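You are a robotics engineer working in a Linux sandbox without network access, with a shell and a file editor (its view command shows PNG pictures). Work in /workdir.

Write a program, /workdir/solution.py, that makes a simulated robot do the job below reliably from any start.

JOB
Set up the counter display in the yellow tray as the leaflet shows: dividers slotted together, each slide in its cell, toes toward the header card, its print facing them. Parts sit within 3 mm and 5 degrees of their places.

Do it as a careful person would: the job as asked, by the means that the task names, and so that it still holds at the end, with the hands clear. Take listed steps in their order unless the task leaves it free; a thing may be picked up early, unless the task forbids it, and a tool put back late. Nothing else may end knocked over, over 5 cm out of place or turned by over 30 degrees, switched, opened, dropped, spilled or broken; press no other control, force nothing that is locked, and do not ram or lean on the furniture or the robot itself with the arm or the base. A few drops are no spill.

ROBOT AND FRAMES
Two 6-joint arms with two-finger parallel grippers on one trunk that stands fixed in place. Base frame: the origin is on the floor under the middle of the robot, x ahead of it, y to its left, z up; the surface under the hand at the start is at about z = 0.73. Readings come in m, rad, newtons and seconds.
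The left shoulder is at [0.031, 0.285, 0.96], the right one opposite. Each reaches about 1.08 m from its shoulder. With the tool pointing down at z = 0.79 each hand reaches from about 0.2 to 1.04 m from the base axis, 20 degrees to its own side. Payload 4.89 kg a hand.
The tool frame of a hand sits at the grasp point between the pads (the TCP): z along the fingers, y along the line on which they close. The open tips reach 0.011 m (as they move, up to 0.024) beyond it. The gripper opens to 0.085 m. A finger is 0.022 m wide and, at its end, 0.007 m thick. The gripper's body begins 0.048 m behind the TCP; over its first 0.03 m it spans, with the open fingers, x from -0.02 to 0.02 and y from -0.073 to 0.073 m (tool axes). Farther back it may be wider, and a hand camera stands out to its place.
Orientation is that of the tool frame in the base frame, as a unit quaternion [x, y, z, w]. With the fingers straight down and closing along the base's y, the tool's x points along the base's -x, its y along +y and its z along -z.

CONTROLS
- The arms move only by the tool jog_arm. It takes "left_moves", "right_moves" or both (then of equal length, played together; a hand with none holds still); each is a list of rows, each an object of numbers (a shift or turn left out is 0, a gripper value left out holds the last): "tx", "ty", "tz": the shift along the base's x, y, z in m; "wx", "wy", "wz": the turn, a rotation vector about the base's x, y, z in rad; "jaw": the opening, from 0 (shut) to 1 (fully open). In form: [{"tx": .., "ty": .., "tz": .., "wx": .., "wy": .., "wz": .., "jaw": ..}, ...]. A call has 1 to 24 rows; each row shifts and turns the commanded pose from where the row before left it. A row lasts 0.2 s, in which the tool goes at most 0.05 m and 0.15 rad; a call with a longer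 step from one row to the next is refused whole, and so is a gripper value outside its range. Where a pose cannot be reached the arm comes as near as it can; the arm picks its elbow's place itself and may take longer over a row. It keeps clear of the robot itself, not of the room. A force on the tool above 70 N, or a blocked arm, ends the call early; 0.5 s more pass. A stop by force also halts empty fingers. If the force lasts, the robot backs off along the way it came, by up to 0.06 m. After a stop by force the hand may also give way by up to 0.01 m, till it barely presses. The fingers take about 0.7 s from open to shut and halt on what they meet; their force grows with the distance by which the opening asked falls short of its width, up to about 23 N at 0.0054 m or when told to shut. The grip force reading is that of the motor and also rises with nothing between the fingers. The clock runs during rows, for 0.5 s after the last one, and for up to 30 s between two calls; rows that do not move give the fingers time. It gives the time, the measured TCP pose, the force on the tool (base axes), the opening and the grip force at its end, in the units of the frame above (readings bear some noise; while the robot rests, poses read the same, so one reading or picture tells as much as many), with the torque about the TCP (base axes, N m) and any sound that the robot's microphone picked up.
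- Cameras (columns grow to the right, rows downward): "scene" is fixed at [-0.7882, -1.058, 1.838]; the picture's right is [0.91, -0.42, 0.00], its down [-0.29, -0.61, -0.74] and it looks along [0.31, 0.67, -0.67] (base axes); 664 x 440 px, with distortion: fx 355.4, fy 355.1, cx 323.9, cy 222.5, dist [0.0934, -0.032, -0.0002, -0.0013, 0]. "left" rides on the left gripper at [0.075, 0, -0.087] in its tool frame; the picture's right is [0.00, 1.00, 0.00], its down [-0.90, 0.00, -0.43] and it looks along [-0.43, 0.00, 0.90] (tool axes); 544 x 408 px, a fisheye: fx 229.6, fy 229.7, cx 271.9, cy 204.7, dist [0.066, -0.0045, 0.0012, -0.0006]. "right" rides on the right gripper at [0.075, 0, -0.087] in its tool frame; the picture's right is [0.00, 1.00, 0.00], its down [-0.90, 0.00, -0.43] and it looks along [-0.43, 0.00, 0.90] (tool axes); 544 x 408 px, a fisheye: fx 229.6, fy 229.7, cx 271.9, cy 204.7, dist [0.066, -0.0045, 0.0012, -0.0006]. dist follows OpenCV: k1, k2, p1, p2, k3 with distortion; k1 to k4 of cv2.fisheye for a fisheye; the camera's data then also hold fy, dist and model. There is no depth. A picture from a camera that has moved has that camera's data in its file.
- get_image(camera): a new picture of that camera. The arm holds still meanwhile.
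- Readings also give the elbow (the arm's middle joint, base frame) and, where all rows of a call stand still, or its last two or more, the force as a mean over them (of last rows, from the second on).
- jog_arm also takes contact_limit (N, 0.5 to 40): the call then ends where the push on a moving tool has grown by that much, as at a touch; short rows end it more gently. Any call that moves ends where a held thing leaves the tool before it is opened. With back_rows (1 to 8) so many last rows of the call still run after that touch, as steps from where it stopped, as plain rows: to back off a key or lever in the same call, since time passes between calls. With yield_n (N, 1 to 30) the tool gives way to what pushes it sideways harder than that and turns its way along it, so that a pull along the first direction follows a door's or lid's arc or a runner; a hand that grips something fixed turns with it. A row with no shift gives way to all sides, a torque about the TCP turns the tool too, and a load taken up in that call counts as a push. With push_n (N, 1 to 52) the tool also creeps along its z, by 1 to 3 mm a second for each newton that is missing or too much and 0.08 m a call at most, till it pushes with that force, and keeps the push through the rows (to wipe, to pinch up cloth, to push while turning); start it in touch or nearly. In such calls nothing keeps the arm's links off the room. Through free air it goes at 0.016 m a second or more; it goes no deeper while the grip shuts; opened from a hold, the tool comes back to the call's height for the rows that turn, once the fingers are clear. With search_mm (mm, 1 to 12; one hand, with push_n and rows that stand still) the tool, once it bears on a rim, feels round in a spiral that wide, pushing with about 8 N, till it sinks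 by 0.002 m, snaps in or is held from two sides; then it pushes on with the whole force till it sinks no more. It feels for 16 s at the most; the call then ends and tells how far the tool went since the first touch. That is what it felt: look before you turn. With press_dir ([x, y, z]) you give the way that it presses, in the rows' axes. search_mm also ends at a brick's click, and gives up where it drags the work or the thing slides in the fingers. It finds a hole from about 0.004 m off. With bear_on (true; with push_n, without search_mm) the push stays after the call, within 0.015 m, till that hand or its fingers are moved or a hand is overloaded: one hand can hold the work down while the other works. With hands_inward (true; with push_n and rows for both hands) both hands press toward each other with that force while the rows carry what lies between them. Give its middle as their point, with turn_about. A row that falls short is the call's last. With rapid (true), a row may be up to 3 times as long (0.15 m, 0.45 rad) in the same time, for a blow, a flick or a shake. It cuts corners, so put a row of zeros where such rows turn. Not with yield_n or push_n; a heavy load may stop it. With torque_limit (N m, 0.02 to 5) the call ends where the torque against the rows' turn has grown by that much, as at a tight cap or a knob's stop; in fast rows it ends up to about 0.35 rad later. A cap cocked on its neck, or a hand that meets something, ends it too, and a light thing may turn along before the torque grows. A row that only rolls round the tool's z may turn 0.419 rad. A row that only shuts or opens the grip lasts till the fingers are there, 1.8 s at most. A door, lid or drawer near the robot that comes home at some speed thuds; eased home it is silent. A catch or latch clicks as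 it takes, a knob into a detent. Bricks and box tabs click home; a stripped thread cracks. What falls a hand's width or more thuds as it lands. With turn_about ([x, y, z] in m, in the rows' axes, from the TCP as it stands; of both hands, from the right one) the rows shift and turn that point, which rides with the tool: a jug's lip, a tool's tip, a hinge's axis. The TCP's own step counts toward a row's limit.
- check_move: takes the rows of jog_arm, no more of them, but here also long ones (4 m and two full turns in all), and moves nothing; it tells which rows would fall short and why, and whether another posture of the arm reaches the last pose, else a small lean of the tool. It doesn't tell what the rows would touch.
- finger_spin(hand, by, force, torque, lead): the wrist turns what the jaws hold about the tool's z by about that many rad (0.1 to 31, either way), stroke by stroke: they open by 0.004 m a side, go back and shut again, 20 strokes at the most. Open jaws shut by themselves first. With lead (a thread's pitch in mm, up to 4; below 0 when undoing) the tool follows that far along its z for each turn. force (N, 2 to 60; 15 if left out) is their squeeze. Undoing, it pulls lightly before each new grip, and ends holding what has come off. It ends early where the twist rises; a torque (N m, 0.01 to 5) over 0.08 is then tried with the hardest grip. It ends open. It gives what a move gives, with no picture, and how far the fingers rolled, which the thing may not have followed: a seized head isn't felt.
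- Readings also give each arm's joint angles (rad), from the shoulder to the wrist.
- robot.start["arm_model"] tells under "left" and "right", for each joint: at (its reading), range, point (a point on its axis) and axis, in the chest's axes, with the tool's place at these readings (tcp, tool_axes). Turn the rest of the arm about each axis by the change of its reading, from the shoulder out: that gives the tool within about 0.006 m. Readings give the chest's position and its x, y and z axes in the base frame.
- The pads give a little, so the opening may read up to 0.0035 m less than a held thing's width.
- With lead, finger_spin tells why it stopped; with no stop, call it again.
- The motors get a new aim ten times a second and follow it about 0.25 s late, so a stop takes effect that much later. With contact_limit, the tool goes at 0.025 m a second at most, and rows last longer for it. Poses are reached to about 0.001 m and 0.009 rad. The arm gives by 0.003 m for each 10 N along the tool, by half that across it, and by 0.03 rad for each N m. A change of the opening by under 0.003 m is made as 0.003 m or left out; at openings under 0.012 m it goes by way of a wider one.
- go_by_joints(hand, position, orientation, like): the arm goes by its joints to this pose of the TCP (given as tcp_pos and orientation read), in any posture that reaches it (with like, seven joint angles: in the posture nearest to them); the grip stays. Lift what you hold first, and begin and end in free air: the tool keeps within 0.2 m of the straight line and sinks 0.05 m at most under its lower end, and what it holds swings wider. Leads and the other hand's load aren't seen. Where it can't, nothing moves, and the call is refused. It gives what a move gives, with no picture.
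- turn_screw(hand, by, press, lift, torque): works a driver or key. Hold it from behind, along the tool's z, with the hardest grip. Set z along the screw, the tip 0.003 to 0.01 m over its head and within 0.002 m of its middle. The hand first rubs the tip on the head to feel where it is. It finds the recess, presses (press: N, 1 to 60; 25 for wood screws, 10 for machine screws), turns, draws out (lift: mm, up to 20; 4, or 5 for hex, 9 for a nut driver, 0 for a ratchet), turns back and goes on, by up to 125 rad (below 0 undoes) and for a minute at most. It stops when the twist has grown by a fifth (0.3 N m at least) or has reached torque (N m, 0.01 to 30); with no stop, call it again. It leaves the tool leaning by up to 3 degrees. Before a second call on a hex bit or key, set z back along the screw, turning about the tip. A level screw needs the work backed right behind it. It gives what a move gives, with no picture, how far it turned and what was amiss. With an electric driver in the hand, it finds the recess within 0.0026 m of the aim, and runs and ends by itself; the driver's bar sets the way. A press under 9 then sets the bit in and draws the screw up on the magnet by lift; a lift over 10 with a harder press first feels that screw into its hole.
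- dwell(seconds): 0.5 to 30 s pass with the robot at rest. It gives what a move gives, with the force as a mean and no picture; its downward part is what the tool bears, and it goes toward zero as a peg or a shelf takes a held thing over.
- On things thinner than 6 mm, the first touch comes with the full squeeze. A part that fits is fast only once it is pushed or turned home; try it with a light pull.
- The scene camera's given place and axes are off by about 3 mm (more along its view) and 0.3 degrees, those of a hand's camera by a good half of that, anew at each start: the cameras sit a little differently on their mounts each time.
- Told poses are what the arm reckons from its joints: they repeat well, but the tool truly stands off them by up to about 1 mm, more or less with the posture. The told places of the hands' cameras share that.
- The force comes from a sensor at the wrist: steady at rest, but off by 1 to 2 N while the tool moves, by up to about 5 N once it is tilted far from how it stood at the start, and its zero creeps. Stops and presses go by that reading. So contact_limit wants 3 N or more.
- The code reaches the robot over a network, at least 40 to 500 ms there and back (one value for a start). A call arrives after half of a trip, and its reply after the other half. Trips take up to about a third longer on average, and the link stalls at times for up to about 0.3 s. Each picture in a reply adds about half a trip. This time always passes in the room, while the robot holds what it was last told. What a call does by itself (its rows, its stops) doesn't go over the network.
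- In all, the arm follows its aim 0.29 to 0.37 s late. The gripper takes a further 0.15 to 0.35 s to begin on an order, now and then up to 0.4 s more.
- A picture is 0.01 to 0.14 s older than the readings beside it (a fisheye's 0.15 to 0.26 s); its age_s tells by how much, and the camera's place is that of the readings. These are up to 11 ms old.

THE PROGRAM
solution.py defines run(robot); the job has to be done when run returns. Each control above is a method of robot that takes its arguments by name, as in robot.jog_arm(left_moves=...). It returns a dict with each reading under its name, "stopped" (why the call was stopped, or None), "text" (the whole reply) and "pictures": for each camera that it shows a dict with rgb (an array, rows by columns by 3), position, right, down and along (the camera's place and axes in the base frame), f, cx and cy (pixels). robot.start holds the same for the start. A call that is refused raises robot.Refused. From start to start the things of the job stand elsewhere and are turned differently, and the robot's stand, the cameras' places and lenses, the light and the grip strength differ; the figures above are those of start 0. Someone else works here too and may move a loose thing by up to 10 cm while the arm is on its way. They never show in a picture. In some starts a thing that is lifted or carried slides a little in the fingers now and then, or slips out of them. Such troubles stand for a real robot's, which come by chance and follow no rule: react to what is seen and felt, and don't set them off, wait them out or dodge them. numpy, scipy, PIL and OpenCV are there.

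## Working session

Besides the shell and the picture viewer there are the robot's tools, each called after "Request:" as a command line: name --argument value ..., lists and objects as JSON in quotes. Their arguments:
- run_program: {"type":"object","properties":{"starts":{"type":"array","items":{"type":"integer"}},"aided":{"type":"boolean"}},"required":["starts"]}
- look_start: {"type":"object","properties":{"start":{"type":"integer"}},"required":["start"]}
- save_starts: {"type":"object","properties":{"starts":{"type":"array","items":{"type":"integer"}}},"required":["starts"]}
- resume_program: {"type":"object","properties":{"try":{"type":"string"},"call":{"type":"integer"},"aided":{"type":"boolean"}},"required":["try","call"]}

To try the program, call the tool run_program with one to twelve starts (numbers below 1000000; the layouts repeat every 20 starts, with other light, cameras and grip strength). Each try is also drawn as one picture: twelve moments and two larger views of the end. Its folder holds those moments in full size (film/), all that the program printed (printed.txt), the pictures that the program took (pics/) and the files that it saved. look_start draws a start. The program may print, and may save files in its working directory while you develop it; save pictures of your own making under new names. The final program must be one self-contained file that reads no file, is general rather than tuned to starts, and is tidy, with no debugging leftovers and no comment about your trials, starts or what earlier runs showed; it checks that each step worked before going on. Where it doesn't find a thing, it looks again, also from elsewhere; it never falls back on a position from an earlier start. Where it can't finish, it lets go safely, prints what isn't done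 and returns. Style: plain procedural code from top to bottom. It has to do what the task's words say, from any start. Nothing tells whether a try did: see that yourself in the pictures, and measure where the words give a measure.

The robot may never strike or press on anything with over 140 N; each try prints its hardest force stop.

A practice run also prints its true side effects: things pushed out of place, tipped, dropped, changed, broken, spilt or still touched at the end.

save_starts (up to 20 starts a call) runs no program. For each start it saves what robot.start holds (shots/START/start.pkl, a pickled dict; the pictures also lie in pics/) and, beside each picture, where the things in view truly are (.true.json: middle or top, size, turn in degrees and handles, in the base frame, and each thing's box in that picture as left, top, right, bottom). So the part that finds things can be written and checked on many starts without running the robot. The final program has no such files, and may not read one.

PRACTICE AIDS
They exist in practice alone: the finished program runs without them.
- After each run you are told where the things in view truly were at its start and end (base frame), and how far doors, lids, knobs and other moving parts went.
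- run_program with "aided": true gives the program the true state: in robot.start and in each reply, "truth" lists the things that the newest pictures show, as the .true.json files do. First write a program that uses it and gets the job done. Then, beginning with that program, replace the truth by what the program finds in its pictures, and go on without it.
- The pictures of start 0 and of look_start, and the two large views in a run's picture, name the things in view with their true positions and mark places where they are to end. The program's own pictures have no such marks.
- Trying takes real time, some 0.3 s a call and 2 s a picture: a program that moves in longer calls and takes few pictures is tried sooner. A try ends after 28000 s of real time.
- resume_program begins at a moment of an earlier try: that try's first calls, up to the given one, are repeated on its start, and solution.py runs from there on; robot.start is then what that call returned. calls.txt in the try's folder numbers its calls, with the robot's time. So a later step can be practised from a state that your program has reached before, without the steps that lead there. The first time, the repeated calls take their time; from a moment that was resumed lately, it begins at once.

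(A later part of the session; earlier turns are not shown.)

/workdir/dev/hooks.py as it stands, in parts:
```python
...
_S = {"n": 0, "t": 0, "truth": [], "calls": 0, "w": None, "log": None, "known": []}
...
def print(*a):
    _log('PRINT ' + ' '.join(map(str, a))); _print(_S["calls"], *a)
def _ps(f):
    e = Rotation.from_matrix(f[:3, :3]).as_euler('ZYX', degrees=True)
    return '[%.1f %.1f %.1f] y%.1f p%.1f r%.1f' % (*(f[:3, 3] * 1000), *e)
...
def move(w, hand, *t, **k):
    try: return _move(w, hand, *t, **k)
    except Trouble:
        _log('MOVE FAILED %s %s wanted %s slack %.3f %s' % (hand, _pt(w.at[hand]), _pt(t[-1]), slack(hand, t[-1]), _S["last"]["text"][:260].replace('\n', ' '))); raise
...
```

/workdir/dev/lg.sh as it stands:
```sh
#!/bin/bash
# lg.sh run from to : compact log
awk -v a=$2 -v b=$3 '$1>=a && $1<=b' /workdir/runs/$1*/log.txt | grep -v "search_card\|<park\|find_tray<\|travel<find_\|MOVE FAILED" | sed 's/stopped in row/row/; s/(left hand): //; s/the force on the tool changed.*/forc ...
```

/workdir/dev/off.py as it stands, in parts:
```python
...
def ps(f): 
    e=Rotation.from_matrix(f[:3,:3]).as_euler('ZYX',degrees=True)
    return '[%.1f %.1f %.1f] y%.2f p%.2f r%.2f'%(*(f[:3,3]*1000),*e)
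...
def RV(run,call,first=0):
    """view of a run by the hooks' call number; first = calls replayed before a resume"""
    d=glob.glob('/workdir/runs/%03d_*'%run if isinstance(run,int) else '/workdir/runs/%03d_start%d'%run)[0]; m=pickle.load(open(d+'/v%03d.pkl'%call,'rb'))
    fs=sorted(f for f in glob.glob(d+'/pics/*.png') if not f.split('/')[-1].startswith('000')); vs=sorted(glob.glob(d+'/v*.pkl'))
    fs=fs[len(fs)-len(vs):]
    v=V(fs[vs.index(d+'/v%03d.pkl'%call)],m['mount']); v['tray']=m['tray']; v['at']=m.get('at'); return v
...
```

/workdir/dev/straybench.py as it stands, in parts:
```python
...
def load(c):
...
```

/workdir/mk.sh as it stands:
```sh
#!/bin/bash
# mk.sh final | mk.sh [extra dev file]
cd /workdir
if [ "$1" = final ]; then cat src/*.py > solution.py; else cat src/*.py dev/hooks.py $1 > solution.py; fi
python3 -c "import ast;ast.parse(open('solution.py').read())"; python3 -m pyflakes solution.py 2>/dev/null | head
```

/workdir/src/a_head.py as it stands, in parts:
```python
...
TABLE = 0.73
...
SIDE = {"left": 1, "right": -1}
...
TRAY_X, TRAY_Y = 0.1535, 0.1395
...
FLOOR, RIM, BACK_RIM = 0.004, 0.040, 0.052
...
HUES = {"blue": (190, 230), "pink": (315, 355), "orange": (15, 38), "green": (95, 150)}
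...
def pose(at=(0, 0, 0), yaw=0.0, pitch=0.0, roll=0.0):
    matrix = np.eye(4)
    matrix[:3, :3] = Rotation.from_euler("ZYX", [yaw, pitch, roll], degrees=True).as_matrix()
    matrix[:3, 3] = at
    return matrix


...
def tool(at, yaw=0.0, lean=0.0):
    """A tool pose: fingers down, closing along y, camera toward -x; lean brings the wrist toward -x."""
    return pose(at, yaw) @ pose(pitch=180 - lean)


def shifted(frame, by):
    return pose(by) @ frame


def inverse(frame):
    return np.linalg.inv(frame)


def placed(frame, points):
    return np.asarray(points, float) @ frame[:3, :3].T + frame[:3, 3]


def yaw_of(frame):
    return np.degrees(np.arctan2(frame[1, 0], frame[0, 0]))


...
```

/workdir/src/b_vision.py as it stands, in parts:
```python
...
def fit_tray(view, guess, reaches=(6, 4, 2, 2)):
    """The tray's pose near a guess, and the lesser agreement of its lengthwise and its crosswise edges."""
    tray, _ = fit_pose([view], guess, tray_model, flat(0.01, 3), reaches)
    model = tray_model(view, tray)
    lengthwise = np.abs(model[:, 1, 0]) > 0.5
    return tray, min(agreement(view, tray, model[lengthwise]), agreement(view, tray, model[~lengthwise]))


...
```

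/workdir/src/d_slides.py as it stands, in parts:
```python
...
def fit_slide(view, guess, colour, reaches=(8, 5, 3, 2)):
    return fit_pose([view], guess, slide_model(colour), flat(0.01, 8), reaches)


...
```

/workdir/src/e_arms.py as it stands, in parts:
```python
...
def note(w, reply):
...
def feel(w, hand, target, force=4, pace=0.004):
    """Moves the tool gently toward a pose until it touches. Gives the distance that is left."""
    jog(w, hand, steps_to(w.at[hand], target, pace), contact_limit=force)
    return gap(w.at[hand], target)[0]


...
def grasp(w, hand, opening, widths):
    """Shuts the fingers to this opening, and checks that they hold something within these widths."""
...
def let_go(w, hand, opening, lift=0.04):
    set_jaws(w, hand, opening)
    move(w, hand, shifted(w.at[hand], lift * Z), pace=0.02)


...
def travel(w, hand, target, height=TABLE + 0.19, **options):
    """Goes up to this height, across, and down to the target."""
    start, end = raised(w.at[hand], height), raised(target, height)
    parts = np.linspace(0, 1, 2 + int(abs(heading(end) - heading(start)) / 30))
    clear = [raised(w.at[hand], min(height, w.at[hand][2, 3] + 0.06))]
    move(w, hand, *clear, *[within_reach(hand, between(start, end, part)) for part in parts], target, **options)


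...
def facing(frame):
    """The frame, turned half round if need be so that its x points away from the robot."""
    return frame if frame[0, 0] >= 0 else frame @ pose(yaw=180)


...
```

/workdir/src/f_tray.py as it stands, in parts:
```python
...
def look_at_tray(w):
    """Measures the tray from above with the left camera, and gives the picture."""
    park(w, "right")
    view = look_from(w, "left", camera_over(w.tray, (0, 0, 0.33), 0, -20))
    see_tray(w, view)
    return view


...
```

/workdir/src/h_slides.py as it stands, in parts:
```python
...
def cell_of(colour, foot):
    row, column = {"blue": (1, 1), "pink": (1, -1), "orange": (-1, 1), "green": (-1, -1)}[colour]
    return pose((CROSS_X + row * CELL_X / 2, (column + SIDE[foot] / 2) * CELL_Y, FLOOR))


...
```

```bash
cd /workdir && grep -n "^316.*LOOK" runs/023_start317/log.txt; grep "LOOK.*pink" runs/023_start317/log.txt | cut -c1-400; grep "settle_slide.*fit\|see_tray<settle" runs/023_start317/log.txt | cut -c1-170; cat > /tmp/a.py <<'E'
exec(open('/workdir/dev/off.py').read())
for call in (279,309,316,318):
    v=RV((23,317),call); tray=fit_tray(v,v['tray'])[0]; print(call,ps(tray))
    for c in HUES:
        for f in SIDE:
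            s,sh=fit_slide(v,tray@cell_of(c,f),c,(3,2,2)); print('  ',c,f,ps(inverse(cell_of(c,f))@inverse(tray)@s),'%.2f'%sh)
E
python3 /tmp/a.py
```

```text
464:316  726 look_at_tray<shove_tray: LOOK left three-s[0.836, 0.005, 0.751] y-88 t0 one-slo[0.834, 0.073, 0.751] y2 t0 one-slo[0.836, 0.006, 0.751] y2 t0 one-slo[0.838, -0.062, 0.751] y1 t0 header [0.987, 0.009, 0.801] y-88 t0 blue sl[0.904, 0.11, 0.756] y-87 t0 blue sl[0.907, 0.041, 0.756] y-87 t0 pink sl[0.909, -0.026, 0.756] y-89 t0 pink sl[0.91, -0.094, 0.756] y-88 t0 orange [0.759, 0.104, 0.756] y-88 t0 orange [0.762, 0.037, 0.756] y-88 t0 green s[0.765, -0.031, 0.756] y-88 t0 green s[0.765, -0.098, 0.756] y-88 t0
  3    7 find_tray<calibrate: LOOK right display[0.84, 0.006, 0.756] y-89 t0 three-s[0.77, 0.31, 0.755] y-18 t0 one-slo[0.781, 0.346, 0.755] y-18 t0 one-slo[0.758, 0.274, 0.755] y-18 t0 one-slo[0.747, 0.238, 0.755] y-18 t0 header [0.792, 0.38, 0.805] y-18 t3 blue sl[0.92, -0.295, 0.752] y-92 t0 blue sl[0.717, -0.379, 0.752] y-93 t0 pink sl[0.966, -0.482, 0.752] y-91 t0 pink sl[0.701, -0.203, 0.752
173  410 find_slide<take_from_table: LOOK right pink sl[0.923, -0.482, 0.752] y-91 t0
180  425 see_slide<carry_slide: LOOK right pink sl[0.831, -0.028, 0.816] y-88 t3
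187  437 look_down_on<settle_slide: LOOK right pink sl[0.832, -0.028, 0.756] y-89 t0
200  470 see_slide<carry_slide: LOOK right pink sl[0.833, -0.096, 0.817] y-88 t2
207  483 look_down_on<settle_slide: LOOK right pink sl[0.833, -0.095, 0.756] y-88 t0
316  726 look_at_tray<shove_tray: LOOK left three-s[0.836, 0.005, 0.751] y-88 t0 one-slo[0.834, 0.073, 0.751] y2 t0 one-slo[0.836, 0.006, 0.751] y2 t0 one-slo[0.838, -0.062, 0.751] y1 t0 header [0.987, 0.009, 0.801] y-88 t0 blue sl[0.904, 0.11, 0.756] y-87 t0 blue sl[0.907, 0.041, 0.756] y-87 t0 pink sl[0.909, -0.026, 0.756] y-89 t0 pink sl[0.91, -0.094, 0.756] y-88 t0 orange [0.759, 0.104, 0.756]
147  346 see_tray<settle_slide: tray [759.7 3.7 730.0] y1.1 p0.0 r0.0 sh0.85
147  346 settle_slide<set_slide: fit [828.4 106.4 734.0] y1.2 p0.0 r0.0 sh0.94 intray [70.6 101.4 4.0] y0.1 p0.0 r0.0
163  380 see_tray<settle_slide: tray [760.2 3.7 730.0] y1.0 p0.0 r0.0 sh0.93
163  380 settle_slide<set_slide: fit [829.5 38.9 734.0] y2.5 p0.0 r0.0 sh1.00 intray [69.9 33.9 4.0] y1.5 p0.0 r0.0
187  437 see_tray<settle_slide: tray [760.7 3.4 730.0] y1.1 p0.0 r0.0 sh0.94
187  437 settle_slide<set_slide: fit [831.3 -28.1 734.0] y0.5 p0.0 r0.0 sh0.96 intray [70.0 -32.9 4.0] y-0.6 p0.0 r0.0
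207  483 see_tray<settle_slide: tray [760.9 4.0 730.0] y1.1 p0.0 r0.0 sh0.99
207  483 settle_slide<set_slide: fit [833.0 -95.3 734.0] y2.3 p0.0 r0.0 sh0.89 intray [70.2 -100.7 4.0] y1.2 p0.0 r0.0
224  517 see_tray<settle_slide: tray [760.2 3.0 730.0] y1.1 p0.0 r0.0 sh0.91
224  517 settle_slide<set_slide: fit [682.4 102.7 734.0] y0.4 p0.0 r0.0 sh0.96 intray [-75.9 101.1 4.0] y-0.7 p0.0 r0.0
245  566 see_tray<settle_slide: tray [760.2 3.0 730.0] y1.1 p0.0 r0.0 sh0.99
245  566 settle_slide<set_slide: fit [684.5 36.0 734.0] y2.0 p0.0 r0.0 sh0.91 intray [-75.0 34.5 4.0] y0.9 p0.0 r0.0
261  599 see_tray<settle_slide: tray [760.6 2.7 730.0] y1.1 p0.0 r0.0 sh0.99
261  599 settle_slide<set_slide: fit [686.6 -32.5 734.0] y1.0 p0.0 r0.0 sh0.92 intray [-74.7 -33.9 4.0] y-0.1 p0.0 r0.0
277  632 see_tray<settle_slide: tray [760.1 3.1 730.0] y1.1 p0.0 r0.0 sh0.97
277  632 settle_slide<set_slide: fit [687.5 -99.8 734.0] y1.7 p0.0 r0.0 sh0.92 intray [-74.5 -101.5 4.0] y0.6 p0.0 r0.0
279 [760.3 3.5 730.0] y1.07 p0.00 r0.00
   blue left [0.2 0.3 0.0] y-1.68 p0.00 r0.00 0.57
   blue right [-0.4 0.6 0.0] y0.69 p0.00 r0.00 0.86
   pink left [-0.2 0.4 0.0] y-0.89 p0.00 r0.00 0.97
   pink right [-0.0 0.2 0.0] y1.85 p0.00 r0.00 0.92
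   orange left [0.0 -0.1 0.0] y-2.15 p0.00 r0.00 0.62
   orange right [-0.0 1.0 0.0] y0.50 p0.00 r0.00 0.83
   green left [0.6 -0.9 0.0] y-0.34 p0.00 r0.00 0.97
   green right [-0.1 -0.7 0.0] y1.35 p0.00 r0.00 0.95
309 [761.4 2.2 730.0] y1.60 p0.00 r0.00
   blue left [1.3 1.1 0.0] y-0.08 p0.00 r0.00 0.93
   blue right [0.3 0.0 0.0] y1.03 p0.00 r0.00 0.98
   pink left [0.3 0.2 0.0] y0.19 p0.00 r0.00 1.00
   pink right [0.4 -2.9 0.0] y-1.13 p0.00 r0.00 0.57
   orange left [0.1 0.1 0.0] y-1.20 p0.00 r0.00 0.99
   orange right [0.1 0.5 0.0] y0.89 p0.00 r0.00 1.00
   green left [0.8 -0.9 0.0] y0.27 p0.00 r0.00 1.00
   green right [0.2 -0.5 0.0] y2.23 p0.00 r0.00 0.71
316 [839.3 4.8 730.0] y1.73 p0.00 r0.00
   blue left [-3.0 1.7 0.0] y0.15 p0.00 r0.00 0.87
   blue right [-1.9 0.1 0.0] y1.53 p0.00 r0.00 0.88
   pink left [-1.5 -0.4 0.0] y1.68 p0.00 r0.00 0.85
   pink right [9.7 -9.3 0.0] y4.11 p0.00 r0.00 0.40
   orange left [-1.9 -0.0 0.0] y-0.24 p0.00 r0.00 0.92
   orange right [-0.7 0.4 0.0] y1.65 p0.00 r0.00 0.97
   green left [0.2 -1.1 0.0] y0.14 p0.00 r0.00 0.88
   green right [-1.2 0.1 0.0] y2.42 p0.00 r0.00 0.57
318 [839.0 5.0 730.0] y1.74 p0.00 r0.00
   blue left [-1.5 1.9 0.0] y0.73 p0.00 r0.00 0.89
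   blue right [-1.4 0.2 0.0] y1.51 p0.00 r0.00 0.90
   pink left [-1.9 -0.6 0.0] y1.71 p0.00 r0.00 0.85
   pink right [0.2 -6.3 0.0] y3.61 p0.00 r0.00 0.24
   orange left [-1.7 0.0 0.0] y-0.22 p0.00 r0.00 0.94
   orange right [-0.6 0.3 0.0] y1.49 p0.00 r0.00 0.90
   green left [-0.1 -1.0 0.0] y0.13 p0.00 r0.00 0.87
   green right [-1.1 0.0 0.0] y2.33 p0.00 r0.00 0.58
```

```bash
cd /workdir && ls runs/023_start317/w*.pkl | tail -4; cat > dev/e7.py <<'E'

def _measure(w, tag):
    view = look_at_tray(w)
    T = _S["truth"]; tr = [t for t in T if 'tray' in t['name']][0]
    fr = pose((*tr['centre'][:2], TABLE), yaw_of(w.tray)); out = []
    for c in HUES:
        for f in SIDE:
            cell = cell_of(c, f)[:2, 3]
            e = min((placed(inverse(fr), t['centre'])[:2] - cell for t in T if 'slide' in t['name']), key=np.linalg.norm) * 1000
            out.append(e)
    seen = [(inverse(w.tray @ cell_of(c, f)) @ fit_slide(view, w.tray @ cell_of(c, f), c, (3, 2, 2))[0])[0, 3] * 1000 for c in HUES for f in SIDE]
    print(tag, _ps(w.tray), 'mean', np.mean(out, axis=0), np.round(out, 1).tolist(), 'seen', np.round(seen, 1))

def _push(w, distance, pace, limit=12):
    touch = tool((-TRAY_X - 0.0147, 0, 0.031), lean=25)
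    start = shifted(touch, -0.012 * X)
    front = facing(w.tray)
    travel(w, "left", front @ shifted(start, 0.035 * Z), pace=0.03)
    feel(w, "left", front @ start)
    feel(w, "left", front @ shifted(touch, distance * X), limit, pace)
    w.tray = shifted(w.tray, front[:3, 0] * (front[:3, 0] @ (w.at["left"] - front @ touch)[:3, 3]))
    clear = shifted(w.at["left"], front[:3, 0] * -0.008)
    move(w, "left", clear, shifted(clear, 0.04 * Z), pace=0.01)

def _drag(w, distance, pace):
    hold = tool((-TRAY_X + 0.0035, -0.0335, RIM + 0.008), 90)
    front = facing(w.tray)
    travel(w, "left", front @ shifted(hold, 0.035 * Z), pace=0.03, opening=0.022)
    feel(w, "left", front @ hold)
    grasp(w, "left", 0, (0.002, 0.015))
    feel(w, "left", shifted(w.at["left"], front[:3, 0] * distance), 12, pace)
    w.tray = shifted(w.tray, front[:3, 0] * distance)
    let_go(w, "left", 0.02)

def _resume(robot):
    w = SimpleNamespace(robot=robot, **_pk.load(open('/workdir/runs/023_start317/w307.pkl', 'rb'))); note(w, robot.start)
    w.hand = "right"
    _measure(w, 'before')
    _TEST(w)
def _TEST(w):
    _push(w, 0.078, 0.0008); _measure(w, 'pushed slowly')
E
./mk.sh dev/e7.py; sed -n 305,310p runs/023_start317/calls.txt
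```

```text
runs/023_start317/w277.pkl
runs/023_start317/w279.pkl
runs/023_start317/w307.pkl
runs/023_start317/w316.pkl
305 695.0 s jog_arm
306 695.1 s get_image
307 699.8 s jog_arm
308 704.5 s jog_arm
309 704.6 s get_image
310 708.8 s jog_arm
```

Request:
resume_program --try "023_start317" --call 307 --aided true

```text
start 317: the program ran to its end; ended at 745 s after 12 calls; force stops 0; side effects: none; picture: runs/024_start317/film.png
truly, at the start (base frame, m): display tray middle [0.84, 0.006, 0.756], turned -89.0 degrees; three-slot divider middle [0.77, 0.31, 0.755], turned -18.0 degrees; one-slot divider middle [0.781, 0.346, 0.755], turned -18.0 degrees; one-slot divider middle [0.758, 0.274, 0.755], turned -18.0 degrees; one-slot divider middle [0.747, 0.238, 0.755], turned -18.0 degrees; header card middle [0.792, 0.38, 0.805], turned -18.0 degrees; blue slide middle [0.92, -0.295, 0.752], turned -92.0 degrees; blue slide middle [0.717, -0.379, 0.752], turned -93.0 degrees; pink slide middle [0.966, -0.482, 0.752], turned -91.0 degrees; pink slide middle [0.701, -0.203, 0.752], turned -92.0 degrees; orange slide middle [0.72, -0.464, 0.752], turned -91.0 degrees; orange slide middle [0.934, -0.217, 0.752], turned -88.0 degrees; green slide middle [0.7, -0.296, 0.752], turned -95.0 degrees; green slide middle [0.892, -0.375, 0.752], turned -91.0 degrees; card stand middle [0.77, 0.31, 0.741], turned -108.0 degrees; yellow sole layer middle [0.705, 0.544, 0.745], turned -90.0 degrees
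truly, at the end (base frame, m): display tray middle [0.839, 0.004, 0.756], turned -88.0 degrees; three-slot divider middle [0.837, 0.004, 0.751], turned -88.0 degrees; one-slot divider middle [0.834, 0.071, 0.751], turned 2.0 degrees; one-slot divider middle [0.836, 0.004, 0.751], turned 2.0 degrees; one-slot divider middle [0.839, -0.063, 0.751], turned 2.0 degrees; header card middle [0.987, 0.008, 0.801], turned -88.0 degrees; blue slide middle [0.903, 0.109, 0.756], turned -86.0 degrees; blue slide middle [0.907, 0.04, 0.756], turned -87.0 degrees; pink slide middle [0.909, -0.027, 0.756], turned -88.0 degrees; pink slide middle [0.909, -0.095, 0.756], turned -88.0 degrees; orange slide middle [0.757, 0.102, 0.756], turned -87.0 degrees; orange slide middle [0.762, 0.036, 0.756], turned -87.0 degrees; green slide middle [0.764, -0.032, 0.756], turned -88.0 degrees; green slide middle [0.764, -0.099, 0.756], turned -89.0 degrees; card stand middle [0.769, 0.309, 0.741], turned -107.0 degrees; leaflet middle [1.135, -0.025, 0.863], turned -85.0 degrees
2 before [761.5 2.2 730.0] y1.6 p0.0 r0.0 mean [-0.4849  0.5705] [[-0.1, 1.5], [-1.0, 0.5], [-0.9, 0.5], [-0.8, 0.5], [-0.2, 0.7], [-0.0, 1.6], [0.0, -0.4], [-0.9, -0.4]] seen [ 1.3 -0.1  0.3  1.5  0.   0.   0.5  0.2]
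12 pushed slowly [839.4 3.4 730.0] y1.9 p0.0 r0.0 mean [-2.614   0.4055] [[-3.5, 2.3], [-1.8, 0.2], [-2.1, 0.2], [-4.4, -0.8], [-3.7, 0.2], [-0.9, 1.1], [-1.2, 0.0], [-3.4, 0.1]] seen [-3.6 -2.  -1.8 -1.6 -3.6 -1.4 -0.9 -3. ]
12 END real 75 s, sim 745 s, calls 12, looks 2
```

```bash
cd /workdir && cat >> dev/e7.py <<'E'
def _TEST(w):
    _drag(w, 0.078, 0.004); _measure(w, 'dragged')
    _drag(w, -0.078, 0.004); _measure(w, 'dragged back')
    _drag(w, 0.078, 0.002); _measure(w, 'dragged slowly')
E
./mk.sh dev/e7.py
```

```text
(no output)
```

Request:
resume_program --try "023_start317" --call 307 --aided true

```text
start 317: the program ran to its end; ended at 786 s after 27 calls; force stops 0; side effects: none; picture: runs/025_start317/film.png
truly, at the start (base frame, m): display tray middle [0.84, 0.006, 0.756], turned -89.0 degrees; three-slot divider middle [0.77, 0.31, 0.755], turned -18.0 degrees; one-slot divider middle [0.781, 0.346, 0.755], turned -18.0 degrees; one-slot divider middle [0.758, 0.274, 0.755], turned -18.0 degrees; one-slot divider middle [0.747, 0.238, 0.755], turned -18.0 degrees; header card middle [0.792, 0.38, 0.805], turned -18.0 degrees; blue slide middle [0.92, -0.295, 0.752], turned -92.0 degrees; blue slide middle [0.717, -0.379, 0.752], turned -93.0 degrees; pink slide middle [0.966, -0.482, 0.752], turned -91.0 degrees; pink slide middle [0.701, -0.203, 0.752], turned -92.0 degrees; orange slide middle [0.72, -0.464, 0.752], turned -91.0 degrees; orange slide middle [0.934, -0.217, 0.752], turned -88.0 degrees; green slide middle [0.7, -0.296, 0.752], turned -95.0 degrees; green slide middle [0.892, -0.375, 0.752], turned -91.0 degrees; card stand middle [0.77, 0.31, 0.741], turned -108.0 degrees; yellow sole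 layer middle [0.705, 0.544, 0.745], turned -90.0 degrees
truly, at the end (base frame, m): display tray middle [0.839, 0.009, 0.756], turned -88.0 degrees; three-slot divider middle [0.837, 0.009, 0.751], turned -88.0 degrees; one-slot divider middle [0.834, 0.076, 0.751], turned 2.0 degrees; one-slot divider middle [0.836, 0.009, 0.751], turned 2.0 degrees; one-slot divider middle [0.839, -0.058, 0.751], turned 2.0 degrees; header card middle [0.987, 0.013, 0.801], turned -88.0 degrees; blue slide middle [0.906, 0.113, 0.756], turned -87.0 degrees; blue slide middle [0.908, 0.045, 0.756], turned -87.0 degrees; pink slide middle [0.91, -0.022, 0.756], turned -88.0 degrees; pink slide middle [0.913, -0.089, 0.756], turned -87.0 degrees; orange slide middle [0.76, 0.107, 0.756], turned -88.0 degrees; orange slide middle [0.763, 0.04, 0.756], turned -87.0 degrees; green slide middle [0.766, -0.028, 0.756], turned -87.0 degrees; green slide middle [0.768, -0.095, 0.756], turned -88.0 degrees; card stand middle [0.769, 0.309, 0.741], turned -107.0 degrees; leaflet middle [1.135, -0.025, 0.863], turned -85.0 degrees
2 before [761.5 2.2 730.0] y1.6 p0.0 r0.0 mean [-0.4849  0.5705] [[-0.1, 1.5], [-1.0, 0.5], [-0.9, 0.5], [-0.8, 0.5], [-0.2, 0.7], [-0.0, 1.6], [0.0, -0.4], [-0.9, -0.4]] seen [ 1.3 -0.1  0.2  0.9 -0.  -0.   0.5  0.2]
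10 dragged [839.6 5.8 730.0] y1.9 p0.0 r0.0 mean [0.2637 0.4342] [[0.5, 1.1], [0.2, 0.1], [-0.1, 0.1], [-0.4, 0.0], [0.4, 1.1], [0.1, 1.1], [0.8, -0.0], [0.5, -0.0]] seen [1.3 1.2 0.  3.1 0.  0.1 0.8 0.6]
18 dragged back [762.2 3.4 730.0] y2.0 p0.0 r0.0 mean [0.2511 0.0613] [[0.6, 1.1], [0.2, 0.0], [-0.1, -0.0], [-0.5, -0.0], [0.5, 0.2], [0.2, 1.1], [0.7, -0.9], [0.4, -1.0]] seen [ 1.1 -0.1  0.8  1.1  0.1  0.1  0.9  0.1]
27 dragged slowly [838.5 7.9 730.0] y2.3 p0.0 r0.0 mean [-0.2532 -0.0354] [[0.1, 0.8], [-0.6, -0.3], [-1.3, -0.3], [-1.0, -0.4], [-0.0, 0.6], [0.3, 0.5], [0.6, -0.6], [-0.1, -0.6]] seen [ 1.2 -0.1  0.1  0.4  0.4  0.3  0.8  0.7]
27 END real 125 s, sim 786 s, calls 27, looks 4
```

```bash
cd /workdir && cat >> dev/e7.py <<'E'
def _drag(w, distance, pace):
    hold = tool((-0.03, TRAY_Y - 0.0035, RIM + 0.008))
    front = facing(w.tray)
    travel(w, "left", front @ shifted(hold, 0.035 * Z), pace=0.03, opening=0.022)
    feel(w, "left", front @ hold)
    grasp(w, "left", 0, (0.002, 0.015))
    feel(w, "left", shifted(w.at["left"], front[:3, 0] * distance), 12, pace)
    w.tray = shifted(w.tray, front[:3, 0] * distance)
    let_go(w, "left", 0.02)
E
./mk.sh dev/e7.py
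```

```text
(no output)
```

Request:
resume_program --try "023_start317" --call 307 --aided true

```text
start 317: the program ran to its end; ended at 770 s after 27 calls; force stops 0; side effects: none; picture: runs/026_start317/film.png
truly, at the start (base frame, m): display tray middle [0.84, 0.006, 0.756], turned -89.0 degrees; three-slot divider middle [0.77, 0.31, 0.755], turned -18.0 degrees; one-slot divider middle [0.781, 0.346, 0.755], turned -18.0 degrees; one-slot divider middle [0.758, 0.274, 0.755], turned -18.0 degrees; one-slot divider middle [0.747, 0.238, 0.755], turned -18.0 degrees; header card middle [0.792, 0.38, 0.805], turned -18.0 degrees; blue slide middle [0.92, -0.295, 0.752], turned -92.0 degrees; blue slide middle [0.717, -0.379, 0.752], turned -93.0 degrees; pink slide middle [0.966, -0.482, 0.752], turned -91.0 degrees; pink slide middle [0.701, -0.203, 0.752], turned -92.0 degrees; orange slide middle [0.72, -0.464, 0.752], turned -91.0 degrees; orange slide middle [0.934, -0.217, 0.752], turned -88.0 degrees; green slide middle [0.7, -0.296, 0.752], turned -95.0 degrees; green slide middle [0.892, -0.375, 0.752], turned -91.0 degrees; card stand middle [0.77, 0.31, 0.741], turned -108.0 degrees; yellow sole layer middle [0.705, 0.544, 0.745], turned -90.0 degrees
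truly, at the end (base frame, m): display tray middle [0.838, 0.006, 0.756], turned -88.0 degrees; three-slot divider middle [0.837, 0.006, 0.751], turned -88.0 degrees; one-slot divider middle [0.834, 0.073, 0.751], turned 2.0 degrees; one-slot divider middle [0.836, 0.006, 0.751], turned 2.0 degrees; one-slot divider middle [0.838, -0.061, 0.751], turned 2.0 degrees; header card middle [0.987, 0.01, 0.801], turned -88.0 degrees; blue slide middle [0.906, 0.109, 0.756], turned -87.0 degrees; blue slide middle [0.908, 0.042, 0.756], turned -87.0 degrees; pink slide middle [0.91, -0.025, 0.756], turned -88.0 degrees; pink slide middle [0.912, -0.093, 0.756], turned -87.0 degrees; orange slide middle [0.76, 0.104, 0.756], turned -89.0 degrees; orange slide middle [0.762, 0.038, 0.756], turned -88.0 degrees; green slide middle [0.765, -0.031, 0.756], turned -88.0 degrees; green slide middle [0.767, -0.098, 0.756], turned -88.0 degrees; card stand middle [0.769, 0.309, 0.741], turned -107.0 degrees; leaflet middle [1.135, -0.025, 0.863], turned -85.0 degrees
2 before [761.5 2.2 730.0] y1.6 p0.0 r0.0 mean [-0.4849  0.5705] [[-0.1, 1.5], [-1.0, 0.5], [-0.9, 0.5], [-0.8, 0.5], [-0.2, 0.7], [-0.0, 1.6], [0.0, -0.4], [-0.9, -0.4]] seen [ 1.3 -0.1  0.2  0.9 -0.  -0.   0.5  0.2]
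10 dragged [839.7 4.0 730.0] y1.5 p0.0 r0.0 mean [ 0.3689 -0.2065] [[0.7, 0.6], [-0.1, -0.4], [0.1, -0.4], [-0.7, -0.4], [0.7, 0.5], [0.9, 0.5], [1.1, -0.5], [0.2, -1.5]] seen [ 1.9  0.4  0.1 12.7  0.   0.1  0.7  0.6]
18 dragged back [762.8 2.2 730.0] y2.2 p0.0 r0.0 mean [0.2513 0.0668] [[0.9, 0.8], [0.3, -0.2], [-0.2, -0.2], [-0.8, -0.3], [0.8, 0.4], [0.3, 1.4], [0.6, -0.7], [0.1, -0.7]] seen [0.9 0.1 0.3 0.6 0.  0.1 0.6 0.4]
27 dragged slowly [838.4 5.3 730.0] y1.9 p0.0 r0.0 mean [ 0.2428 -0.1926] [[0.3, 0.2], [0.1, 0.2], [-0.1, 0.2], [-0.3, -0.9], [0.2, -0.0], [0.1, 1.0], [0.8, -1.1], [0.6, -1.1]] seen [ 0.4 -0.6 -0.4 11.3  0.1  0.2  0.6  0.6]
27 END real 93 s, sim 770 s, calls 27, looks 4
```

```bash
cd /workdir && dev/lg.sh 023_start300 164 190 200; echo; dev/lg.sh 023_start302 163 190 200; echo; dev/lg.sh 023_start302 276 312 200
```

```text
164  383 travel: r [643.2 106.3 813.7] h-87.4 F[-0.7, 2.1, 0.0] w85.1 g0.0 
165  383 look_down_on: LOOK right blue sl[0.642, 0.139, 0.756] y-87 t0
165  383 see_tray: tray [575.5 34.6 730.0] y2.7 sh1.00
165  383 settle_slide: fit [640.8 139.0 734.0] y2.6 sh0.97 intray [70.2 101.1 4.0] y-0.1
165  383 read_foot: WORD L0.86 R0.48
165  383 === 9 set_pair ('pink',)
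167  389 find_slide: LOOK right 
167  389 find_slide: pink [649.9 -418.2 730.0] y-0.7
168  392 travel: r [649.4 -449.5 809.6] h-90.5 F[-0.2, 1.7, -0.6] w85.1 g0.0 
169  392 look_down_on: LOOK right 
169  392 read_slide: fit [649.4 -418.3 730.0] y-0.5 sh0.97 intray [52.2 -456.0 0.0] y-3.2
169  392 read_foot: WORD L0.89 R0.50
170  394 take_slide: r [662.8 -422.1 802.0] h-90.5 F[-1.0, 1.6, -0.1] w66.4 g0.1 
171  397 feel: r [663.2 -422.3 771.4] h-90.6 F[-1.1, 1.5, -0.7] w66.4 g0.2 
172  398 grasp: r [663.2 -422.4 771.5] h-90.4 F[-0.9, 1.6, -0.7] w31.2 g0.1 
173  400 grasp: r [663.2 -422.4 771.5] h-90.4 F[-0.7, 1.7, -0.8] w31.2 g0.1 
174  402 set_jaws: r [663.2 -422.4 771.5] h-90.4 F[-0.7, 1.5, -0.6] w66.4 g0.0 
174  402 PRINT Trying again: the right fingers did not get hold.
180  423 find_stray: LOOK right 
182  428 find_stray: LOOK right 
184  433 find_stray: LOOK right 
184  433 find_stray: STRAY [698.4 -449.6 728.7] y0.8 p0.9 r-0.4
187  444 find_slide: LOOK right 
187  444 find_slide: pink [698.7 -449.4 730.0] y0.9
188  447 travel: r [699.8 -480.6 809.8] h-89.2 F[-1.1, 1.2, -0.2] w85.1 g0.1 
189  447 look_down_on: LOOK right 
189  447 read_slide: fit [698.5 -449.4 730.0] y1.1 sh0.98 intray [99.7 -489.4 0.0] y-1.6
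189  447 read_foot: WORD L0.87 R0.49
190  449 take_slide: r [711.9 -453.0 802.3] h-88.6 F[-0.4, 1.2, 0.1] w66.4 g0.0 

163  389 travel: r [819.8 57.5 813.2] h-91.0 F[-1.0, -1.6, 0.2] w85.3 g0.0 
164  389 look_down_on: LOOK right blue sl[0.819, 0.088, 0.756] y-90 t0
164  389 see_tray: tray [747.4 -11.7 730.0] y-0.7 sh0.95
164  389 settle_slide: fit [818.7 87.8 734.0] y-0.2 sh0.95 intray [70.1 100.3 4.0] y0.5
164  389 read_foot: WORD L0.88 R0.50
164  389 === 9 set_pair ('pink',)
166  394 find_slide: LOOK right 
166  394 find_slide: pink [867.2 -465.4 730.0] y-8.7
167  398 travel: r [862.6 -495.7 809.9] h-98.8 F[-0.1, -1.6, 0.3] w85.3 g0.1 
168  398 look_down_on: LOOK right 
168  398 read_slide: fit [866.9 -464.6 730.0] y-7.9 sh0.92 intray [124.9 -451.5 0.0] y-7.3
168  398 read_foot: WORD L0.87 R0.49
169  400 take_slide: r [880.1 -470.2 802.8] h-97.8 F[-1.3, -1.3, 0.5] w66.4 g0.0 
170  402 feel: r [880.6 -470.2 773.0] h-98.0 F[0.1, -1.9, 0.7] w66.4 g0.2 STOP row 11 (right hand): force
171  404 grasp: r [880.6 -470.1 773.0] h-98.0 F[-0.3, -0.7, 0.0] w31.3 g0.0 
172  406 grasp: r [880.6 -470.2 773.1] h-98.0 F[0.0, -1.2, -0.6] w31.3 g0.1 
173  408 set_jaws: r [880.6 -470.2 773.1] h-98.0 F[0.2, -1.0, -0.1] w66.4 g0.0 
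173  408 PRINT Trying again: the right fingers did not get hold.
179  429 find_stray: LOOK right 
181  434 find_stray: LOOK right 
183  440 find_stray: LOOK right 
183  440 find_stray: STRAY [874.0 -494.6 729.1] y-8.5 p1.3 r-0.2
186  450 find_slide: LOOK right 
186  450 find_slide: pink [874.2 -494.8 730.0] y-8.7
187  453 travel: r [870.0 -525.2 809.3] h-98.7 F[0.2, -1.6, -0.1] w85.3 g0.0 
188  453 look_down_on: LOOK right 
188  453 read_slide: fit [873.6 -494.3 730.0] y-8.4 sh0.91 intray [132.0 -481.1 0.0] y-7.7
188  453 read_foot: WORD L0.90 R0.50
189  455 take_slide: r [886.2 -500.0 802.3] h-98.8 F[0.0, -1.0, 0.0] w66.4 g0.1 
190  458 feel: r [886.4 -499.4 770.8] h-98.3 F[0.0, -1.6, 0.4] w66.4 g0.0 

278  655 find_slide: LOOK right 
278  655 find_slide: green [690.7 -286.0 730.0] y-4.9 | [668.2 -108.0 730.0] y-0.2
280  663 travel: r [686.6 -317.7 810.0] h-95.1 F[0.2, -0.5, 1.5] w85.3 g0.0 
281  663 look_down_on: LOOK right 
281  663 read_slide: fit [690.6 -286.1 730.0] y-5.3 sh0.95 intray [-54.0 -275.0 0.0] y-4.6
281  663 read_foot: WORD L0.89 R0.50
282  665 take_slide: r [703.5 -290.6 802.6] h-95.3 F[-0.2, -1.7, 0.6] w66.4 g0.0 
283  668 feel: r [703.7 -290.8 770.5] h-95.3 F[-0.2, -1.3, -0.1] w66.4 g0.0 
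284  671 grasp: r [705.0 -291.0 772.5] h-95.4 F[2.3, -2.0, 5.7] w33.6 g11.0 
285  675 travel: r [685.1 -48.1 834.7] h-90.4 F[0.1, -1.6, 0.1] w32.8 g9.2 
286  675 see_slide: LOOK right green s[0.67, -0.044, 0.816] y-89 t6
286  675 see_tray: tray [747.8 -12.4 730.0] y-0.6 sh1.00
286  675 see_slide: fit [671.5 -44.2 794.3] y1.1 p-0.6 r-1.2 sh0.46 intray [-76.0 -32.6 64.3] y1.7 p-0.6 r-1.2
286  675 see_slide: fit [671.5 -45.3 802.1] y1.8 p-1.3 r-5.9 sh0.53 intray [-75.9 -33.7 72.1] y2.4 p-1.3 r-5.9
287  677 carry_slide: r [686.7 -51.5 807.5] h-92.6 F[0.2, -1.1, 0.2] w32.8 g9.2 
288  680 feel: r [687.0 -51.2 780.0] h-92.6 F[-0.1, -1.7, 0.6] w33.1 g9.1 STOP row 10 (right hand): force
288  680 PRINT Trying again: the slide did not enter its cell.
289  681 feel: r [688.8 -51.6 785.5] h-92.4 F[2.6, -1.2, 5.9] w36.8 g23.6 STOP row 2 (right hand): force
290  683 set_jaws: r [688.7 -51.6 785.6] h-92.4 F[1.2, -1.8, 0.6] w63.2 g0.0 
291  685 let_go: r [686.4 -51.4 822.6] h-92.9 F[-0.6, -2.2, 0.3] w63.2 g0.1 
297  704 find_stray: LOOK right 
299  710 find_stray: LOOK right 
301  715 find_stray: LOOK right 
301  715 find_stray: STRAY [675.7 -44.2 733.0] y-3.6 p1.4 r-1.0
303  726 travel: r [671.3 -75.7 812.9] h-90.1 F[0.3, -1.3, 1.2] w85.3 g0.0 
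304  726 look_down_on: LOOK right 
304  726 see_tray: tray [747.8 -12.3 730.0] y-0.6 sh0.99
304  726 settle_slide: fit [675.3 -43.6 734.0] y-3.7 sh0.94 intray [-72.1 -32.1 4.0] y-3.1
304  726 read_foot: WORD L0.89 R0.50
305  728 take_slide: r [688.5 -47.7 806.4] h-93.6 F[-0.3, -1.2, 0.4] w66.4 g0.0 
306  731 feel: r [688.7 -47.7 774.8] h-94.0 F[-0.1, -1.5, 0.2] w66.1 g0.0 
307  734 grasp: r [688.9 -47.9 776.1] h-94.0 F[0.8, -2.0, 5.2] w33.1 g7.8 
308  736 feel: r [685.7 -48.7 778.2] h-90.7 F[1.2, -1.0, -0.5] w33.1 g8.7 
309  737 feel: r [685.7 -48.6 776.2] h-90.7 F[0.0, -1.5, 0.7] w33.1 g8.9 
310  739 set_jaws: r [685.8 -48.6 776.2] h-90.3 F[0.2, -2.1, -0.1] w61.5 g0.0 
311  741 let_go: r [685.7 -48.7 815.9] h-90.3 F[0.7, -1.2, 0.0] w61.5 g0.1 
312  743 travel: r [672.2 -75.8 813.3] h-90.7 F[0.0, -0.8, 0.6] w85.3 g0.2 
```

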